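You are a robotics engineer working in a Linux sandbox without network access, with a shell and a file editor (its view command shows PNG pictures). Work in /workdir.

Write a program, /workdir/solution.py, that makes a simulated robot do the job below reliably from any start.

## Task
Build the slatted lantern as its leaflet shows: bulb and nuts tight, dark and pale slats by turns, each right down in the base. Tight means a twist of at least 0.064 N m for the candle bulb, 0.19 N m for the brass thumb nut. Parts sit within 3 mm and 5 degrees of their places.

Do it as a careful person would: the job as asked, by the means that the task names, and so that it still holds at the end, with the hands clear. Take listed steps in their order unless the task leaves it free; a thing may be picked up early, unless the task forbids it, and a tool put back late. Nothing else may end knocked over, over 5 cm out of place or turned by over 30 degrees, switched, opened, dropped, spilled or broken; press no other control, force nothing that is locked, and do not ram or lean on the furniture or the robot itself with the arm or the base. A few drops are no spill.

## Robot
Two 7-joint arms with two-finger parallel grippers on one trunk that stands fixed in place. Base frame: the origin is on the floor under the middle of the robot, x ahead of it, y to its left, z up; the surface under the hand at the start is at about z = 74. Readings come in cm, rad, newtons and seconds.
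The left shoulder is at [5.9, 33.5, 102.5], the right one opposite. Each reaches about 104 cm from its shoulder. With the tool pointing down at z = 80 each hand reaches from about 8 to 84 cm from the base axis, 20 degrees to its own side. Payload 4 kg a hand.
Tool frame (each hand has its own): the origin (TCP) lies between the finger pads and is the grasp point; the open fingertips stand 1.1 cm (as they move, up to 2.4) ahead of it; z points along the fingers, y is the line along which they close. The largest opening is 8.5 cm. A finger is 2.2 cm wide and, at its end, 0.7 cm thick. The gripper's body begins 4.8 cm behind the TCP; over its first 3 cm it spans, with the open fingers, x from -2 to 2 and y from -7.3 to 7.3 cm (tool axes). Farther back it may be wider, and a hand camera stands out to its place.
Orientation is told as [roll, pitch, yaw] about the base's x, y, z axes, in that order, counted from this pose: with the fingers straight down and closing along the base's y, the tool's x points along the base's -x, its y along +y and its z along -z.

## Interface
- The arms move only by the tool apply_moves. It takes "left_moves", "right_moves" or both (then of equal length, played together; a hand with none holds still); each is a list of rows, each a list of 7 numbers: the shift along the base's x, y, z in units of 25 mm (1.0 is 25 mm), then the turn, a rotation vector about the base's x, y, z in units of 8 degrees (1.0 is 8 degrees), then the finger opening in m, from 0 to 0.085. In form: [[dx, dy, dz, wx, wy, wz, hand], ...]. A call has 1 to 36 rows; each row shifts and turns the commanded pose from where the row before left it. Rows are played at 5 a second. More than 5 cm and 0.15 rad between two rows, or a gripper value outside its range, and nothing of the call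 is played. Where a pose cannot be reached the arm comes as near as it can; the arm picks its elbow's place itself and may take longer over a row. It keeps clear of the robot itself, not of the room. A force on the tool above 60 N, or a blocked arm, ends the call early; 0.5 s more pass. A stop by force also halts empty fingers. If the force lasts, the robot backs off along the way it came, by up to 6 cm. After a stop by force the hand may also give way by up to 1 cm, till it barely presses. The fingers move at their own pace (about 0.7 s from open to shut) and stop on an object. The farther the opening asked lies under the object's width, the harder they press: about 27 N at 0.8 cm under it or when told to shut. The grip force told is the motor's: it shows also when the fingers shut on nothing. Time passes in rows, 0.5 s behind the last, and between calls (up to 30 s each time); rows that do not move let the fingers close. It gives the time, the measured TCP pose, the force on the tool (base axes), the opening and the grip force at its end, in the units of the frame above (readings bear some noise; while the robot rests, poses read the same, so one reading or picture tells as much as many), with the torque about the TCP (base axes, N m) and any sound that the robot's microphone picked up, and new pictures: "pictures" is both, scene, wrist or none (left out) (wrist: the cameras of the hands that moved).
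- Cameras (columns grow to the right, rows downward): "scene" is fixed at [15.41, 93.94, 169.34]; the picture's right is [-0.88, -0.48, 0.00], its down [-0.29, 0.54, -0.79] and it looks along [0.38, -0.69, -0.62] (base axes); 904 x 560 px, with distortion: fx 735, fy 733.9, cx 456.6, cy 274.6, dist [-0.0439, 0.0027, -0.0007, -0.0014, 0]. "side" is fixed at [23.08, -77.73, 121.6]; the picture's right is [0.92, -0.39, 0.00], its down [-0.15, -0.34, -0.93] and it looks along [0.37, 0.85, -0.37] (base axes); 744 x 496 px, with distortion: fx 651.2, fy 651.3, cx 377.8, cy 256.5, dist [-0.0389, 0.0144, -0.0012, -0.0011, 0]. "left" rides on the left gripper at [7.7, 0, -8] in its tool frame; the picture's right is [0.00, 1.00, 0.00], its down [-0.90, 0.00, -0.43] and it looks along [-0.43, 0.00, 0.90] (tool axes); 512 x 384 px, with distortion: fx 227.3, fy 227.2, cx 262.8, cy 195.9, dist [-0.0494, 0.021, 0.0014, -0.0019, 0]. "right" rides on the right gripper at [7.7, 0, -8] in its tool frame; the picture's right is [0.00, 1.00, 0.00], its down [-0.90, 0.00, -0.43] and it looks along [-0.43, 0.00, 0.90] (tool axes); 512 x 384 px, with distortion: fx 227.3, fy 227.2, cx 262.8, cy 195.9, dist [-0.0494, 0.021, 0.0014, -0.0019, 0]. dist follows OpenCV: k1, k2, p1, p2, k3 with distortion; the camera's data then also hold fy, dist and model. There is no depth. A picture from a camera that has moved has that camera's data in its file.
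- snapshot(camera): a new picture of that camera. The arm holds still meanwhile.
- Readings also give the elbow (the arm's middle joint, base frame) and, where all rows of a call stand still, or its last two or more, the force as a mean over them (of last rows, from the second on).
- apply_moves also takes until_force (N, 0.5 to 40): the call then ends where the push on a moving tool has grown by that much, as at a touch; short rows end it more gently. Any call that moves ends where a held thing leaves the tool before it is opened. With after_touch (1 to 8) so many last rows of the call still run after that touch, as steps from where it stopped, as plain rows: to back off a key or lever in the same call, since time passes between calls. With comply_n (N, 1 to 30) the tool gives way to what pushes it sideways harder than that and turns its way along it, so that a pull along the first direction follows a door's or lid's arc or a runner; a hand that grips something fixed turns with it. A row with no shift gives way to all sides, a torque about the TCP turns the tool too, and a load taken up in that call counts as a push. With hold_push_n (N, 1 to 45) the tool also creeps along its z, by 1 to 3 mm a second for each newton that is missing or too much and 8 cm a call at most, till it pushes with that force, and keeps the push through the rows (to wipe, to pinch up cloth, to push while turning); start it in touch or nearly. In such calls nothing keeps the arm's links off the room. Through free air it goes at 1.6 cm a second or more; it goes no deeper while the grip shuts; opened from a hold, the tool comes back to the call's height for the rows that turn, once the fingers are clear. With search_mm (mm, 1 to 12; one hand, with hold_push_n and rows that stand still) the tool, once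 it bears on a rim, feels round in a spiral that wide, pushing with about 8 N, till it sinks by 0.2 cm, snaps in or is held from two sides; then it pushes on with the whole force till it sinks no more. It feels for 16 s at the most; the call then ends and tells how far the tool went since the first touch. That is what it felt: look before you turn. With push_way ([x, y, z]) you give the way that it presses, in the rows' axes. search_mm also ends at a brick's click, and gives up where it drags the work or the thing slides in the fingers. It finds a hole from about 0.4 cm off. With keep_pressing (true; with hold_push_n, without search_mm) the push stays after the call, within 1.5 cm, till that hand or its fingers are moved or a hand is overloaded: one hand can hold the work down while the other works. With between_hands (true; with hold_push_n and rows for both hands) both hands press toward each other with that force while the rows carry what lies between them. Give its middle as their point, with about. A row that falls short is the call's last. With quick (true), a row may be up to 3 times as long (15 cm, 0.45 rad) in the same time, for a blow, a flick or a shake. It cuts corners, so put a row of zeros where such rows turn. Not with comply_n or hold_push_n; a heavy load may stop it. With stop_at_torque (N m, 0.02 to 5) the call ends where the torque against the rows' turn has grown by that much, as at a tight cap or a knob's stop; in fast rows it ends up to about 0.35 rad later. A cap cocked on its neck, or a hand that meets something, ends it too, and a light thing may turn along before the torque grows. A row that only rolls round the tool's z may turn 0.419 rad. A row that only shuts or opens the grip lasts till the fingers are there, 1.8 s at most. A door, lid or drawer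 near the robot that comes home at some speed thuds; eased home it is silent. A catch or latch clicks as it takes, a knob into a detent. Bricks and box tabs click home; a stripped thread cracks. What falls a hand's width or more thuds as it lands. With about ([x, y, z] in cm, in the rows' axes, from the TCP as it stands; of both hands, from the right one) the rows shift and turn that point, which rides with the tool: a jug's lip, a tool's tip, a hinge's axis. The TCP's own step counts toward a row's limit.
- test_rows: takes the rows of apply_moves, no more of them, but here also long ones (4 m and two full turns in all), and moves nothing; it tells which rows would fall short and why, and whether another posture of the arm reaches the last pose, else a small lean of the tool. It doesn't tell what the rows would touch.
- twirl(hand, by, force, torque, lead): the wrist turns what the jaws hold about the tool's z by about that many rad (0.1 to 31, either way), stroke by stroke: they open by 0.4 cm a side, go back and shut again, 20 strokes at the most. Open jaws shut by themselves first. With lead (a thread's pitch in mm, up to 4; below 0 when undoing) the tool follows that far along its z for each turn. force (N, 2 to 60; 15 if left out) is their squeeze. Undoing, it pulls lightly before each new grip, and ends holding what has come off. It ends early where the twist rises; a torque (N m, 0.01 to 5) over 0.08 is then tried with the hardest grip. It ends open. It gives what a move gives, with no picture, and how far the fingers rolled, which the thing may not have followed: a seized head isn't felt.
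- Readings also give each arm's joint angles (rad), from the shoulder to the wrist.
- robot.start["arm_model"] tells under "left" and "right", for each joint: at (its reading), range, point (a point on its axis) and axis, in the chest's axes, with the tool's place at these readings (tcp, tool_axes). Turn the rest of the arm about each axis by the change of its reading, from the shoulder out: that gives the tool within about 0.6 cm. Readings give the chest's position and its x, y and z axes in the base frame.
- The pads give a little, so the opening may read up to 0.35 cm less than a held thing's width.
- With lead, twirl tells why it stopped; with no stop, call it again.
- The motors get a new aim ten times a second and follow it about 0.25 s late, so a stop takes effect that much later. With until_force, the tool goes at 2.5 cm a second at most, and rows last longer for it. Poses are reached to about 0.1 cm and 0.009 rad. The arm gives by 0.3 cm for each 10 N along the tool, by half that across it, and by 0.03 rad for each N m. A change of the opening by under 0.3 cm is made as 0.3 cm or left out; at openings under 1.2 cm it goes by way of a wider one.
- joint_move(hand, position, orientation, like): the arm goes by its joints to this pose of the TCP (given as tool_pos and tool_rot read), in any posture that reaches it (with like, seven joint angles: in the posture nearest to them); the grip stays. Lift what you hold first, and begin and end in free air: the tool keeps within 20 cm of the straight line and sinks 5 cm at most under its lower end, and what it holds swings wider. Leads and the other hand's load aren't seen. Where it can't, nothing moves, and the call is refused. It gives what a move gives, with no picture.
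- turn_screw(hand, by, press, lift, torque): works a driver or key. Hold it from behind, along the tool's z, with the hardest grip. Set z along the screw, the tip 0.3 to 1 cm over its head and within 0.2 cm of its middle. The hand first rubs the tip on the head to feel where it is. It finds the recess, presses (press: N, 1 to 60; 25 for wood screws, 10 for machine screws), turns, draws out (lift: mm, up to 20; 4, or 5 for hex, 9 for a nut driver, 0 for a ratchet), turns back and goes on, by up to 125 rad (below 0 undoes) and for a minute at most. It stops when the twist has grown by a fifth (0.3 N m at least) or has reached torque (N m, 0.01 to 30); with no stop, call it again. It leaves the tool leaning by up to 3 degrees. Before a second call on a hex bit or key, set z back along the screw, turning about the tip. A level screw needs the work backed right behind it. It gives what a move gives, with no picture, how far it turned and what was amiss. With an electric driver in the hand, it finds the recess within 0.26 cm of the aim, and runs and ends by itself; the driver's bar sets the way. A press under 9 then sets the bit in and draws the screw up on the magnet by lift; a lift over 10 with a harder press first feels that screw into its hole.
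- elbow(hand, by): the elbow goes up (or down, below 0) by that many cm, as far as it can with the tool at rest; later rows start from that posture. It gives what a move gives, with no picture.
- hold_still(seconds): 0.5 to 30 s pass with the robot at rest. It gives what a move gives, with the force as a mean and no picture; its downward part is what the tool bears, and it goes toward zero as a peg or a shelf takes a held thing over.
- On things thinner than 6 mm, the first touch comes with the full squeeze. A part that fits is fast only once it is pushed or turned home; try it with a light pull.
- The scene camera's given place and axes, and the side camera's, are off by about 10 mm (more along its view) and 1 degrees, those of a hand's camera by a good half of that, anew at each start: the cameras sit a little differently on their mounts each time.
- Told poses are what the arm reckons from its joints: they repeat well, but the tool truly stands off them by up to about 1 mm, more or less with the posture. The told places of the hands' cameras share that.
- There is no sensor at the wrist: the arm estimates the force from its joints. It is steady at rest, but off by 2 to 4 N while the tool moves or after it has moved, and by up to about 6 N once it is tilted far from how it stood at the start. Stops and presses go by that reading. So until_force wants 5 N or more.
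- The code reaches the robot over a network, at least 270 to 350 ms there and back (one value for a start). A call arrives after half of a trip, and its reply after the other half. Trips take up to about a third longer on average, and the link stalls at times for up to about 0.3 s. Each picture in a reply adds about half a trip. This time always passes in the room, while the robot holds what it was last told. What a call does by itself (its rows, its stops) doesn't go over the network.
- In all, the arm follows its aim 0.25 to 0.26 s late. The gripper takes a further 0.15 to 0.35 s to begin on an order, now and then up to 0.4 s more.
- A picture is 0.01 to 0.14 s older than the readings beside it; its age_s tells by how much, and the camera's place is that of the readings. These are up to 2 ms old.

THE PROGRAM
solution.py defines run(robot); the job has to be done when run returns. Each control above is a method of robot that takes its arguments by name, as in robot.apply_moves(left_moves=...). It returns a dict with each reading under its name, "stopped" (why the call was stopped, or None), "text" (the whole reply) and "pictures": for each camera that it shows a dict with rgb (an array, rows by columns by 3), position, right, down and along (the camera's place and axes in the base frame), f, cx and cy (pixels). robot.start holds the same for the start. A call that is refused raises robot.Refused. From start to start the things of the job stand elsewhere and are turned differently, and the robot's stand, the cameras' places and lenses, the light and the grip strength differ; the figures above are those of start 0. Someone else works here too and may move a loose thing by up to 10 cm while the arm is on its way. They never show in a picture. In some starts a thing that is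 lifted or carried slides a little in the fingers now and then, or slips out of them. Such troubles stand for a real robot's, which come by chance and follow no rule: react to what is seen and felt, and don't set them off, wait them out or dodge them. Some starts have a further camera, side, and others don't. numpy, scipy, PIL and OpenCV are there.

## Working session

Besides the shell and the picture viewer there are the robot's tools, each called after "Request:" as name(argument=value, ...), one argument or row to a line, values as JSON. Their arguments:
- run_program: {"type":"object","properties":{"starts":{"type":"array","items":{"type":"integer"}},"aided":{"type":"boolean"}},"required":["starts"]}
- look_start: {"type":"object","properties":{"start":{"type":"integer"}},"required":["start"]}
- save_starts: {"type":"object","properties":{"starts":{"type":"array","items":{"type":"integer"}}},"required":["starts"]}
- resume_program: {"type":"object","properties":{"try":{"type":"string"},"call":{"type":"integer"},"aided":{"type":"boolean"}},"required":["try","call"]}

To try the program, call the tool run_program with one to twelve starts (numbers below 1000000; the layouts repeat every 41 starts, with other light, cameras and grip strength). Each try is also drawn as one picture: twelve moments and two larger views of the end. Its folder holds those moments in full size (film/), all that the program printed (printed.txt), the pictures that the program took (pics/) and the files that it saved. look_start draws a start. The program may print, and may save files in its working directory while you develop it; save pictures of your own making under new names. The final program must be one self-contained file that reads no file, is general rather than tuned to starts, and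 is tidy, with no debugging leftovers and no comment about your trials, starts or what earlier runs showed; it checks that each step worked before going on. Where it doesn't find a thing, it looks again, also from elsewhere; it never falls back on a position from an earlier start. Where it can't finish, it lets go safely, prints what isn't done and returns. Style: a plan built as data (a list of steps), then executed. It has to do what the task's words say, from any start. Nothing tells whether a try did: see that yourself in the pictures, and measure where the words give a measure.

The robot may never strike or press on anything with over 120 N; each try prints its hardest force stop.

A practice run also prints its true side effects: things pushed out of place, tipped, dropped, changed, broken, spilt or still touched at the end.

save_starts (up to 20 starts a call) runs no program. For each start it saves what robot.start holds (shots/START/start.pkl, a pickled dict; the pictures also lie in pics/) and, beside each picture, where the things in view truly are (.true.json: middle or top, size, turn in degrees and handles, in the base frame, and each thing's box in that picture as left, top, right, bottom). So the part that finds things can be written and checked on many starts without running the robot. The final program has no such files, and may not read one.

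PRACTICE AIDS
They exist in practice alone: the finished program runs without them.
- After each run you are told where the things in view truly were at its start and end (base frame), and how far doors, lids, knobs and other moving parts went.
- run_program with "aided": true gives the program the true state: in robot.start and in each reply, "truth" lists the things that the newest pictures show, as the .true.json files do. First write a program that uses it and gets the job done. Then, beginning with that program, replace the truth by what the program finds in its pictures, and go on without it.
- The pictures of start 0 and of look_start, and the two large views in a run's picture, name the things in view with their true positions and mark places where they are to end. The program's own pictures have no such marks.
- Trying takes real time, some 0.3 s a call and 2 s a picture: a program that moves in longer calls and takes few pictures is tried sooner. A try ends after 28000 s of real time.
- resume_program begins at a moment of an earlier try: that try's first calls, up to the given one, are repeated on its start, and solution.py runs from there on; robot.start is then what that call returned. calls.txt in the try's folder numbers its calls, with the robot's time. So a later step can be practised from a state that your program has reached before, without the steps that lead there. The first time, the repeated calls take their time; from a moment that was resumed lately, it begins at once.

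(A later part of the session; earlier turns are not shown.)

```bash
cd /workdir/dev; ls; wc -l src/*; cat src/a_geom.py src/b_arm.py
```

```text
ba.py
cache
cam.py
d4_left.npy
d4_right.npy
dbg.py
e1.py
e2.py
e3.py
e4.py
e5.py
e6.py
e7.py
e8.py
e9.py
ed1.py
ed2.py
ed3.py
exp_common.py
inject.py
lg
lib0.py
lines.py
mk.sh
mont.py
mv.sh
o1.txt
o2.txt
off.py
rs.py
sk.py
sq.py
src
src_016
src_020
src_021
src_021a
src_021b
st.py
stub.py
sub.py
t1.py
t10.py
t11.py
t12.py
t13.py
t14.py
t15.py
t16.py
t17.py
t18.py
t19.py
t2.py
t20.py
t21.py
t22.py
t23.py
t24.py
t25.py
t26.py
t27.py
t28.py
t29.py
t3.py
t30.py
t31.py
t32.py
t33.py
t34.py
t35.py
t36.py
t37.py
t4.py
t40.py
t41.py
t42.py
t43.py
t44.py
t45.py
t5.py
t50.py
t51.py
t52.py
t53.py
t54.py
t55.py
t56.py
t57.py
t58.py
t59.py
t6.py
t7.py
t8.py
t9.py
top.py
truthbench.py
vt.py
x_a.py
x_b.py
x_data.py
x_stop.py
   228 src/a_geom.py
   232 src/b_arm.py
   166 src/c_kit.py
   357 src/d_plan.py
   291 src/e_view.py
   375 src/f_find.py
   141 src/g_cell.py
   434 src/h_steps.py
    85 src/i_run.py
  2309 total
import math
from dataclasses import dataclass, field, replace
from functools import cached_property, lru_cache
from itertools import combinations, islice, product, takewhile

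import cv2
import numpy as np
from scipy import ndimage
from scipy.optimize import least_squares
from scipy.spatial.transform import Rotation

# ----------------------------------------------------------------------------------------------
# Poses and solids. Lengths are in cm, angles in rad; a pose is a 4 x 4 matrix.
# ----------------------------------------------------------------------------------------------

DEG = math.pi / 180
X, Y, Z = np.eye(3)
DOWN = np.diag([-1.0, 1.0, -1.0])


class Trouble(Exception):
    """A step did not work out."""


def unit(v):
    v = np.asarray(v, float)
    return v / np.maximum(np.linalg.norm(v, axis=-1, keepdims=True), 1e-12)


def length(v):
    return float(np.linalg.norm(v))


def wrap(angle, period=2 * math.pi):
    return (angle + period / 2) % period - period / 2


def turn(vector):
    return cv2.Rodrigues(np.asarray(vector, float))[0]


def turn_vector(matrix):
    return Rotation.from_matrix(matrix).as_rotvec()


def turn_between(a, b):
    """The smallest turn that takes direction a to direction b."""
    axis = np.cross(a, b)
    if length(axis) < 1e-9:
        return np.eye(3) if np.dot(a, b) > 0 else turn(math.pi * unit(np.cross(a, [0.3, 0.9, 0.1])))
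    return turn(unit(axis) * math.atan2(length(axis), np.dot(a, b)))


def angle_between(a, b):
    return math.atan2(length(np.cross(a, b)), np.dot(a, b))


def pose(position=(0, 0, 0), axes=None):
    result = np.eye(4)
    result[:3, 3] = position
    if axes is not None:
        result[:3, :3] = axes
    return result


def inverse(p):
    return pose(-p[:3, :3].T @ p[:3, 3], p[:3, :3].T)


def carry(p, points):
    return np.asarray(points, float) @ p[:3, :3].T + p[:3, 3]


def shifted(p, shift):
    return pose(shift) @ p


def turned(p, vector, about):
    return pose(about, turn(vector)) @ pose(-np.asarray(about)) @ p


def gap_between(a, b):
    """Distance and angle between two poses."""
    return length(a[:3, 3] - b[:3, 3]), length(turn_vector(a[:3, :3] @ b[:3, :3].T))


def heading(p):
    return math.atan2(p[1, 0], p[0, 0])


def tilt(p):
    return angle_between(p[:3, 2], Z)


def facing(yaw, lean):
    """Tool axes with the fingers leaning from straight down toward yaw; the camera trails."""
    return turn(yaw * Z) @ turn(-lean * Y) @ DOWN


@dataclass
class Solid:
    """A box, a cylinder along z or an ellipsoid, by its middle pose and its half sizes."""
    form: str
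    place: np.ndarray
    half: np.ndarray
    bore: float = 0.0

    def at(self, p):
        return Solid(self.form, p @ self.place, self.half, self.bore)

    def distance(self, points):
        local = (points - self.place[:3, 3]) @ self.place[:3, :3]
        if self.form == "egg":
            size = np.linalg.norm(local / self.half, axis=-1)
            return size * (size - 1) / np.maximum(np.linalg.norm(local / self.half ** 2, axis=-1), 1e-9)
        if self.form == "box":
            out = np.abs(local) - self.half
        else:
            out = np.stack([np.hypot(local[..., 0], local[..., 1]) - self.half[0],
                            np.abs(local[..., 2]) - self.half[2]], -1)
        return np.linalg.norm(np.maximum(out, 0), axis=-1) + np.minimum(out.max(-1), 0)

    def extent(self):
        reach = np.abs(self.place[:3, :3]) @ self.half
        return self.place[:3, 3] - reach, self.place[:3, 3] + reach

    def skin(self, spacing):
        """Points spread over the surface."""
        ticks = [np.linspace(-h, h, max(2, math.ceil(2 * h / spacing) + 1)) for h in self.half]
        if self.form == "box":
            points = np.stack(np.meshgrid(*ticks), -1).reshape(-1, 3)
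            return carry(self.place, points[(np.abs(points) >= self.half - 1e-9).any(1)])
        count = 4 * max(2, math.ceil(math.pi / 2 * self.half[0] / spacing))
        angle, z = np.meshgrid(np.arange(count) * 2 * math.pi / count, ticks[2])
        radius = self.half[0] * (np.sqrt(np.maximum(1 - (z / self.half[2]) ** 2, 0)) if self.form == "egg" else 1)
        return carry(self.place, np.stack([radius * np.cos(angle), radius * np.sin(angle), z], -1).reshape(-1, 3))

    def blocks(self, eye, points, slack=0.08):
        """Which of the sight lines from the eye to the points pass through this solid."""
        half = np.maximum(self.half - slack, 0.02)
        start = (eye - self.place[:3, 3]) @ self.place[:3, :3] / half
        way = (points - eye) @ self.place[:3, :3] / half
        enter, leave = np.zeros(len(points)), np.ones(len(points))
        round_axes = {"box": 0, "rod": 2, "egg": 3}[self.form]
        if round_axes:
            s, w = start[:round_axes], way[:, :round_axes]
            a, b = np.maximum((w * w).sum(1), 1e-12), w @ s
            root = np.sqrt(np.maximum(b * b - a * (s @ s - 1), 0))
            enter, leave = np.maximum(enter, (-b - root) / a), np.minimum(leave, (-b + root) / a)
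        for k in range(round_axes, 3):
            w = np.where(np.abs(way[:, k]) < 1e-9, 1e-9, way[:, k])
            near, far = (-1 - start[k]) / w, (1 - start[k]) / w
            enter, leave = np.maximum(enter, np.minimum(near, far)), np.minimum(leave, np.maximum(near, far))
        blocked = leave > enter
        if self.bore:
            ends = [np.hypot(*(start[:2] + t[:, None] * way[:, :2]).T) * half[0] for t in (enter, leave)]
            blocked &= np.maximum(*ends) > self.bore + slack
        return blocked

    def outline(self, eye, spacing):
        """The edges that face the eye: points, directions, the way into the solid, and whether each is a contour."""
        eye, half, edges = carry(inverse(self.place), eye), self.half, []

        def ticks(size, least=1):
            count = max(least, round(size / spacing))
            return (np.arange(count)[:, None] + 0.5) / count

        def add(points, along, inward, faces):
            columns = [np.broadcast_to(v, points.shape) for v in (points, along, inward, np.reshape(faces, (-1, 1)))]
            edges.append(np.stack(columns, 1)[columns[3][:, 0] > 0])

        if self.form == "box":
            for k, a, b in product(range(3), (-1, 1), (-1, 1)):
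                u, v, w = np.roll(np.eye(3), -k, 0) * [[1], [a], [b]]
                if half[k] > 0.1:
                    add(half * (v + w + (2 * ticks(2 * half[k]) - 1) * u), u, -v - w,
                        sum(eye @ n > half @ np.abs(n) for n in (v, w)))
        else:
            angle = 2 * math.pi * ticks(2 * math.pi * half[0], 10)
            if self.form == "rod":
                out = np.cos(angle) * X + np.sin(angle) * Y
                for s in (-1, 1):
                    add(half * (out + s * Z), np.cross(Z, out), -out - s * Z, (out @ eye > half[0]) + int(s * eye[2] > half[2]))
                    side = math.atan2(eye[1], eye[0]) + s * math.acos(min(half[0] / max(length(eye[:2]), 1e-6), 1))
                    flank = np.array([math.cos(side), math.sin(side), 0])
                    add(half * (flank + (2 * ticks(2 * half[2]) - 1) * Z), Z, -flank, int(half[2] > 0.1 and length(eye[:2]) > half[0]))
            else:
                angle = 2 * math.pi * ticks(math.pi * (half[0] + half[2]))
                ahead, far = unit(eye / half), length(eye / half)
                side = unit(np.cross(ahead, (0.01, 0.02, 1)))
                out = np.cos(angle) * side + np.sin(angle) * np.cross(ahead, side)
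                add(half * (ahead / far + math.sqrt(max(1 - far ** -2, 0)) * out), unit(half * np.cross(ahead, out)), -half * out, 1)
        edges, axes = np.concatenate(edges), self.place[:3, :3].T
        return carry(self.place, edges[:, 0]), edges[:, 1] @ axes, edges[:, 2] @ axes, edges[:, 3, 0] == 1


def box(x, y, z):
    """A box between two bounds along each axis."""
    bounds = np.array([x, y, z], float)
    return Solid("box", pose(bounds.mean(1)), np.abs(bounds[:, 1] - bounds[:, 0]) / 2)


def rod(radius, low, high, x=0.0, y=0.0, form="rod", bore=0.0):
    return Solid(form, pose((x, y, (low + high) / 2)), np.array([radius, radius, (high - low) / 2]), bore)


def bar(a, b, half_x, half_y, form="box"):
    """A box or cylinder that runs from point a to point b."""
    a, b = np.asarray(a, float), np.asarray(b, float)
    return Solid(form, pose((a + b) / 2, turn_between(Z, unit(b - a))), np.array([half_x, half_y, length(b - a) / 2]))


def clearance(points, margins, solids, cap=1.5):
    """The least room, beyond their margins, between some points and some solids."""
    points = points.reshape(-1, 3)
    margins = np.resize(margins, len(points))
    reach = cap + margins.max()
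    low, high = points.min(0) - reach, points.max(0) + reach
    least = cap
    for solid in solids:
        a, b = solid.extent()
        if (a > high).any() or (b < low).any():
            continue
        near = ((points > a - reach) & (points < b + reach)).all(1)
        if near.any():
            least = min(least, (solid.distance(points[near]) - margins[near]).min())
    return least


# ----------------------------------------------------------------------------------------------
# The hand's shape, the arm's reach and its moves
# ----------------------------------------------------------------------------------------------

WIDEST = 8.5
FINGER_SOLIDS = 14                          # so many of the hand's solids lie ahead of its camera
FAR_REACH, NEAR_REACH = 72.6, 27.0          # shoulder to wrist
ROLL_RANGE = (-2.85, 3.3)                   # the last joint; the elbow swings out for the upper end
CAMERA_MOUNT = pose((7.7, 0, -8.05), turn(-0.445 * Y) @ turn(math.pi / 2 * Z))


def fingertip(opening):
    """How far the fingertips stand ahead of the TCP."""
    return 1.1 + 0.93 * (math.sqrt(5.715 ** 2 - (opening / 2 - 0.49) ** 2) - 4.3)


@lru_cache(None)
def hand_solids(opening):
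    """The hand in its tool frame, as pairs of a solid and the room to keep round it."""
    tip, half = fingertip(opening), opening / 2
    knuckle = 5.2 + 0.16 * opening, -6.3 - 0.27 * opening
    solids = []
    for s in (-1, 1):
        joint = (0, s * (half + 1.9), tip - 4.5)
        solids += [(box((-1.1, 1.1), (s * half, s * (half + 0.75)), (tip - 3.8, tip)), 0.08),
                   (box((-0.75, 0.75), (s * (half + 0.7), s * (half + 1.3)), (tip - 4.2, tip - 1.6)), 0.15),
                   (box((-1.9, 1.9), (s * (half + 0.1), s * (half + 1.6)), (tip - 5.3, tip - 3.9)), 0.25),
                   (box((-1.4, 1.4), (s * (half + 1.6), s * (half + 2.9)), (tip - 5.6, tip - 3.9)), 0.25),
                   (bar(joint, (0, s * knuckle[0], knuckle[1] - 0.6), 1.4, 0.7), 0.3),
                   (bar((0, s * (half + 0.8), tip - 4.8), (0, s * 1.3, -7.6), 1.9, 0.6), 0.3)]
    solids += [(box((-2, 2), (-4.2, 4.2), (-10, -6.5)), 0.4),
               (box((-2, 2), (-2, 2), (-6.5, -4.8)), 0.3),
               (rod(3.9, -22, -9.7), 0.4),
               (rod(4.7, -35, -22), 0.8),
               (box((-5.8, -2), (-1.7, 1.7), (-11.8, -8)), 0.4),
               (box((3.5, 7.4), (-4.6, 4.6), (-16.3, -13.4)), 0.5),
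               (bar((3.6, 0, -12.1), (7.2, 0, -10.2), 0.6, 0.6), 0.5),
               (bar((7.65, 0, -8.3), (8.75, 0, -10.9), 1.3, 1.4), 0.6)]
    return solids


@lru_cache(None)
def hand_skin(opening):
    """Points on the hand, and the room that each is to keep."""
    skins = [(solid.skin(0.75 if room < 0.2 else 1.0 if room < 0.7 else 1.8), room)
             for solid, room in hand_solids(opening)]
    return np.vstack([s for s, _ in skins]), np.concatenate([np.full(len(s), room) for s, room in skins])


def swing_and_yaw(axes):
    """Splits tool axes into a yaw about the vertical and the level turn that follows it."""
    swing = turn_between(-Z, axes[:, 2])
    return turn_vector(swing), heading(swing.T @ axes @ DOWN)


def line(a, b, step=2.0, turn_step=0.1):
    """Poses on the straight way from a to b, without a."""
    distance, angle = gap_between(a, b)
    count = max(1, math.ceil(max(distance / step, angle / turn_step)))
    vector = turn_vector(b[:3, :3] @ a[:3, :3].T)
    return [pose(a[:3, 3] + t * (b[:3, 3] - a[:3, 3]), turn(t * vector) @ a[:3, :3])
            for t in np.arange(1, count + 1) / count]


class Arm:
    """One arm: what it can reach, what it was last told, and its moves."""

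    def __init__(self, robot, side):
        self.robot, self.side = robot, side
        self.sign = 1 if side == "left" else -1
        model = robot.start["arm_model"][side]
        points = np.array(model["point"]) + robot.start["chest position"]
        tcp = np.array(model["tcp"]) + robot.start["chest position"]
        self.shoulder = points[1]
        self.links = length(points[3] - points[1]), length(points[5] - points[3]), length(tcp - points[5])
        self.read(robot.start)
        self.aim = self.tool.copy()
        self.grip = WIDEST
        self.held = None
        self.lens_error, self.white = np.eye(4), np.full(3, 150.0)
        self.flange = np.eye(3)
        self.flange = self.joint_axes(self.joints).T @ self.mirror(self.tool[:3, :3])

    def read(self, reply):
        def value(name):
            return np.array(reply[f"{self.side}_{name}"], float)
        self.reply = reply
        self.tool = pose(value("tool_pos"), Rotation.from_euler("xyz", value("tool_rot")).as_matrix() @ DOWN)
        self.force, self.torque = value("contact_force"), value("torque")
        self.opening, self.squeeze = float(value("opening")), float(value("finger_force"))
        self.joints, self.elbow = value("joint angles"), value("elbow")

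    # Reach

    def mirror(self, axes):
        flip = np.diag([1.0, self.sign, 1.0])
        return flip @ axes @ flip

    @staticmethod
    def joint_axes(joints):
        axes = np.eye(3)
        for angle, axis in zip(joints, (-Z, Y, Z, Y, Z, Y, Z)):
            axes = axes @ turn(angle * axis)
        return axes

    def wrist(self, tool):
        return tool[:3, 3] - self.links[2] * tool[:3, 2]

    def stretch(self, tool):
        return length(self.wrist(tool) - self.shoulder)

    def elbow_for(self, tool, swivel=0.5):
        """Where the elbow is when it is swung outward from its highest place by the swivel."""
        upper, fore, _ = self.links
        span = min(max(self.stretch(tool), 12.0), upper + fore - 0.01)
        along = unit(self.wrist(tool) - self.shoulder)
        out = unit(np.cross(Z, along))
        foot = (upper ** 2 - fore ** 2 + span ** 2) / (2 * span)
        away = math.cos(swivel) * np.cross(along, out) + math.sin(swivel) * self.sign * out
        return self.shoulder + foot * along + math.sqrt(upper ** 2 - foot ** 2) * away

    def wrist_joints(self, tool):
        """The bend of the wrist and the roll of the last joint in the usual posture."""
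        flip = np.array([1.0, self.sign, 1.0])
        fore = unit(self.wrist(tool) - self.elbow_for(tool)) * flip
        local = (self.mirror(tool[:3, :3]) @ self.flange.T).T @ fore
        roll = math.atan2(local[1], -local[0])
        return math.acos(np.clip(local[2], -1, 1)), (roll - ROLL_RANGE[1]) % (2 * math.pi) + ROLL_RANGE[1] - 2 * math.pi

    def strain(self, tool):
        """0 for an easy pose, rising to 1 at the limit of what the arm can do."""
        stretch = self.stretch(tool)
        bend, roll = self.wrist_joints(tool)
        return max(0.0, (stretch - FAR_REACH) / 4 + 1, (NEAR_REACH - stretch) / 6 + 1, (bend - 1.65) / 0.3,
                   (0.7 - bend) / 0.4, (roll - ROLL_RANGE[1]) / 0.5 + 1, (ROLL_RANGE[0] - roll) / 0.3 + 1)

    def within_reach(self, tool):
        """The pose, leaned toward the shoulder about its TCP as far as the reach demands."""
        inward = self.shoulder - tool[:3, 3]
        for _ in range(60):
            if self.stretch(tool) <= FAR_REACH and self.wrist_joints(tool)[0] < 1.92:
                break
            tool = turned(tool, DEG * unit(np.cross(-tool[:3, 2], inward)), tool[:3, 3])
        return tool

    def sweep(self, a, b):
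        """Poses from a to b that roll the hand the way round that its last joint allows."""
        (swing_a, yaw_a), (swing_b, yaw_b) = swing_and_yaw(a[:3, :3]), swing_and_yaw(b[:3, :3])
        first = self.wrist_joints(a)[1]
        if a is self.tool:
            first = self.joints[6] + wrap(first - self.joints[6])
        for pace, extra in product((1, 0.5, 2), (0, 2 * math.pi, -2 * math.pi)):
            yaw = wrap(yaw_b - yaw_a) + extra
            count = max(1, math.ceil(max(length(b[:3, 3] - a[:3, 3]) / 4, (abs(yaw) + length(swing_b - swing_a)) / 0.14)))
            path = [self.within_reach(pose(a[:3, 3] + t ** pace * (b[:3, 3] - a[:3, 3]),
                                           turn(swing_a + t ** pace * (swing_b - swing_a)) @ facing(yaw_a + t * yaw, 0)))
                    for t in np.arange(1, count + 1) / count]
            rolls = [first] + [self.wrist_joints(p)[1] for p in path]
            steady = np.unwrap(rolls)
            if abs(steady[-1] - rolls[-1]) < 1 and min(first, ROLL_RANGE[0]) - 0.15 < steady.min() <= steady.max() < max(first, ROLL_RANGE[1]) + 0.15:
                return path
        return None

    def forearm(self, tool=None):
        if tool is None:
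            return bar(self.wrist(self.tool), self.elbow, 5, 5, "rod")
        return bar(self.wrist(tool), self.elbow_for(tool), 5, 5, "rod")

    def solids(self, tool=None, opening=None):
        """The hand and the forearm, where they stand or at a pose."""
        hand = hand_solids(round(self.opening if opening is None else opening, 1))
        return [solid.at(self.tool if tool is None else tool) for solid, _ in hand] + [self.forearm(tool)]

    def load(self):
        """Where the held part is."""
        return self.tool @ self.held.offset

    def grips_something(self, width):
        return width - 0.3 < self.opening < width + 0.45

    # Moves

    def rows(self, path, rest=0, quick=False):
        rows, last = [], self.aim
        for goal in path:
            for p in line(last, goal, 4.8, 0.3 if quick else 0.145):
                rows.append([*((p[:3, 3] - last[:3, 3]) / 2.5), *(turn_vector(p[:3, :3] @ last[:3, :3].T) / (8 * DEG))])
                last = p
        return [[float(v) for v in (*row, self.grip / 100)] for row in rows + [[0] * 6] * rest]

    def follow(self, path, rest=0, **options):
        """Plays a path; tells why it ended early, or None."""
        rows = self.rows(path, rest, "quick" in options)
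        size = math.ceil(len(rows) / math.ceil(len(rows) / 36))
        for first in range(0, len(rows), size):
            self.read(self.robot.apply_moves(**{f"{self.side}_moves": rows[first:first + size]}, **options))
            if self.reply["stopped"]:
                break
        goal = path[-1] if path else self.aim
        distance, angle = gap_between(self.tool, goal)
        missed = "the arm fell short" if distance > 1.2 or angle > 0.07 else None
        self.aim = self.tool.copy() if self.reply["stopped"] or missed else goal.copy()
        return self.reply["stopped"] or missed

    def go(self, path, **options):
        """Plays a path through free air."""
        self.aim = self.tool.copy()
        why = self.follow(path, **options) if path else None
        if why:
            raise Trouble(f"the {self.side} arm stopped: {why}")
        if self.held and not self.grips_something(self.held.width):
            raise Trouble(f"the {self.held.part.kind.name} slipped out of the {self.side} hand")

    def nudge(self, goal, step=2.0, **options):
        """A straight move by which the measured pose is to get to the goal; the arm's aims lie 1 mm and 0.5 deg apart."""
        swing = turn_vector(goal[:3, :3] @ self.tool[:3, :3].T)
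        axes = turn(swing * (np.abs(swing) > 0.33 * DEG)) @ self.aim[:3, :3]
        return self.follow(line(self.aim, pose(self.aim[:3, 3] + np.round(goal[:3, 3] - self.tool[:3, 3], 1), axes), step), **options)

    def unwind(self):
        """Brings a shoulder that is folded over backward into the usual posture, in which the arm reaches farther."""
        if self.joints[1] < 0 and abs(self.joints[0]) > math.pi / 2:
            self.go(line(self.tool, shifted(self.tool, max(110 - self.tool[2, 3], 0) * Z)))
            like = wrap(self.joints * (1, -1, 1, 1, 1, 1, 1) + (math.pi, 0, math.pi, 0, 0, 0, 0))
            self.read(self.robot.joint_move(hand=self.side, position=self.reply[f"{self.side}_tool_pos"],
                                            orientation=self.reply[f"{self.side}_tool_rot"], like=like.tolist()))
            self.aim = self.tool.copy()

        self.grip = min(max(opening, 0.0), WIDEST)
        self.follow([], rest=1)
```

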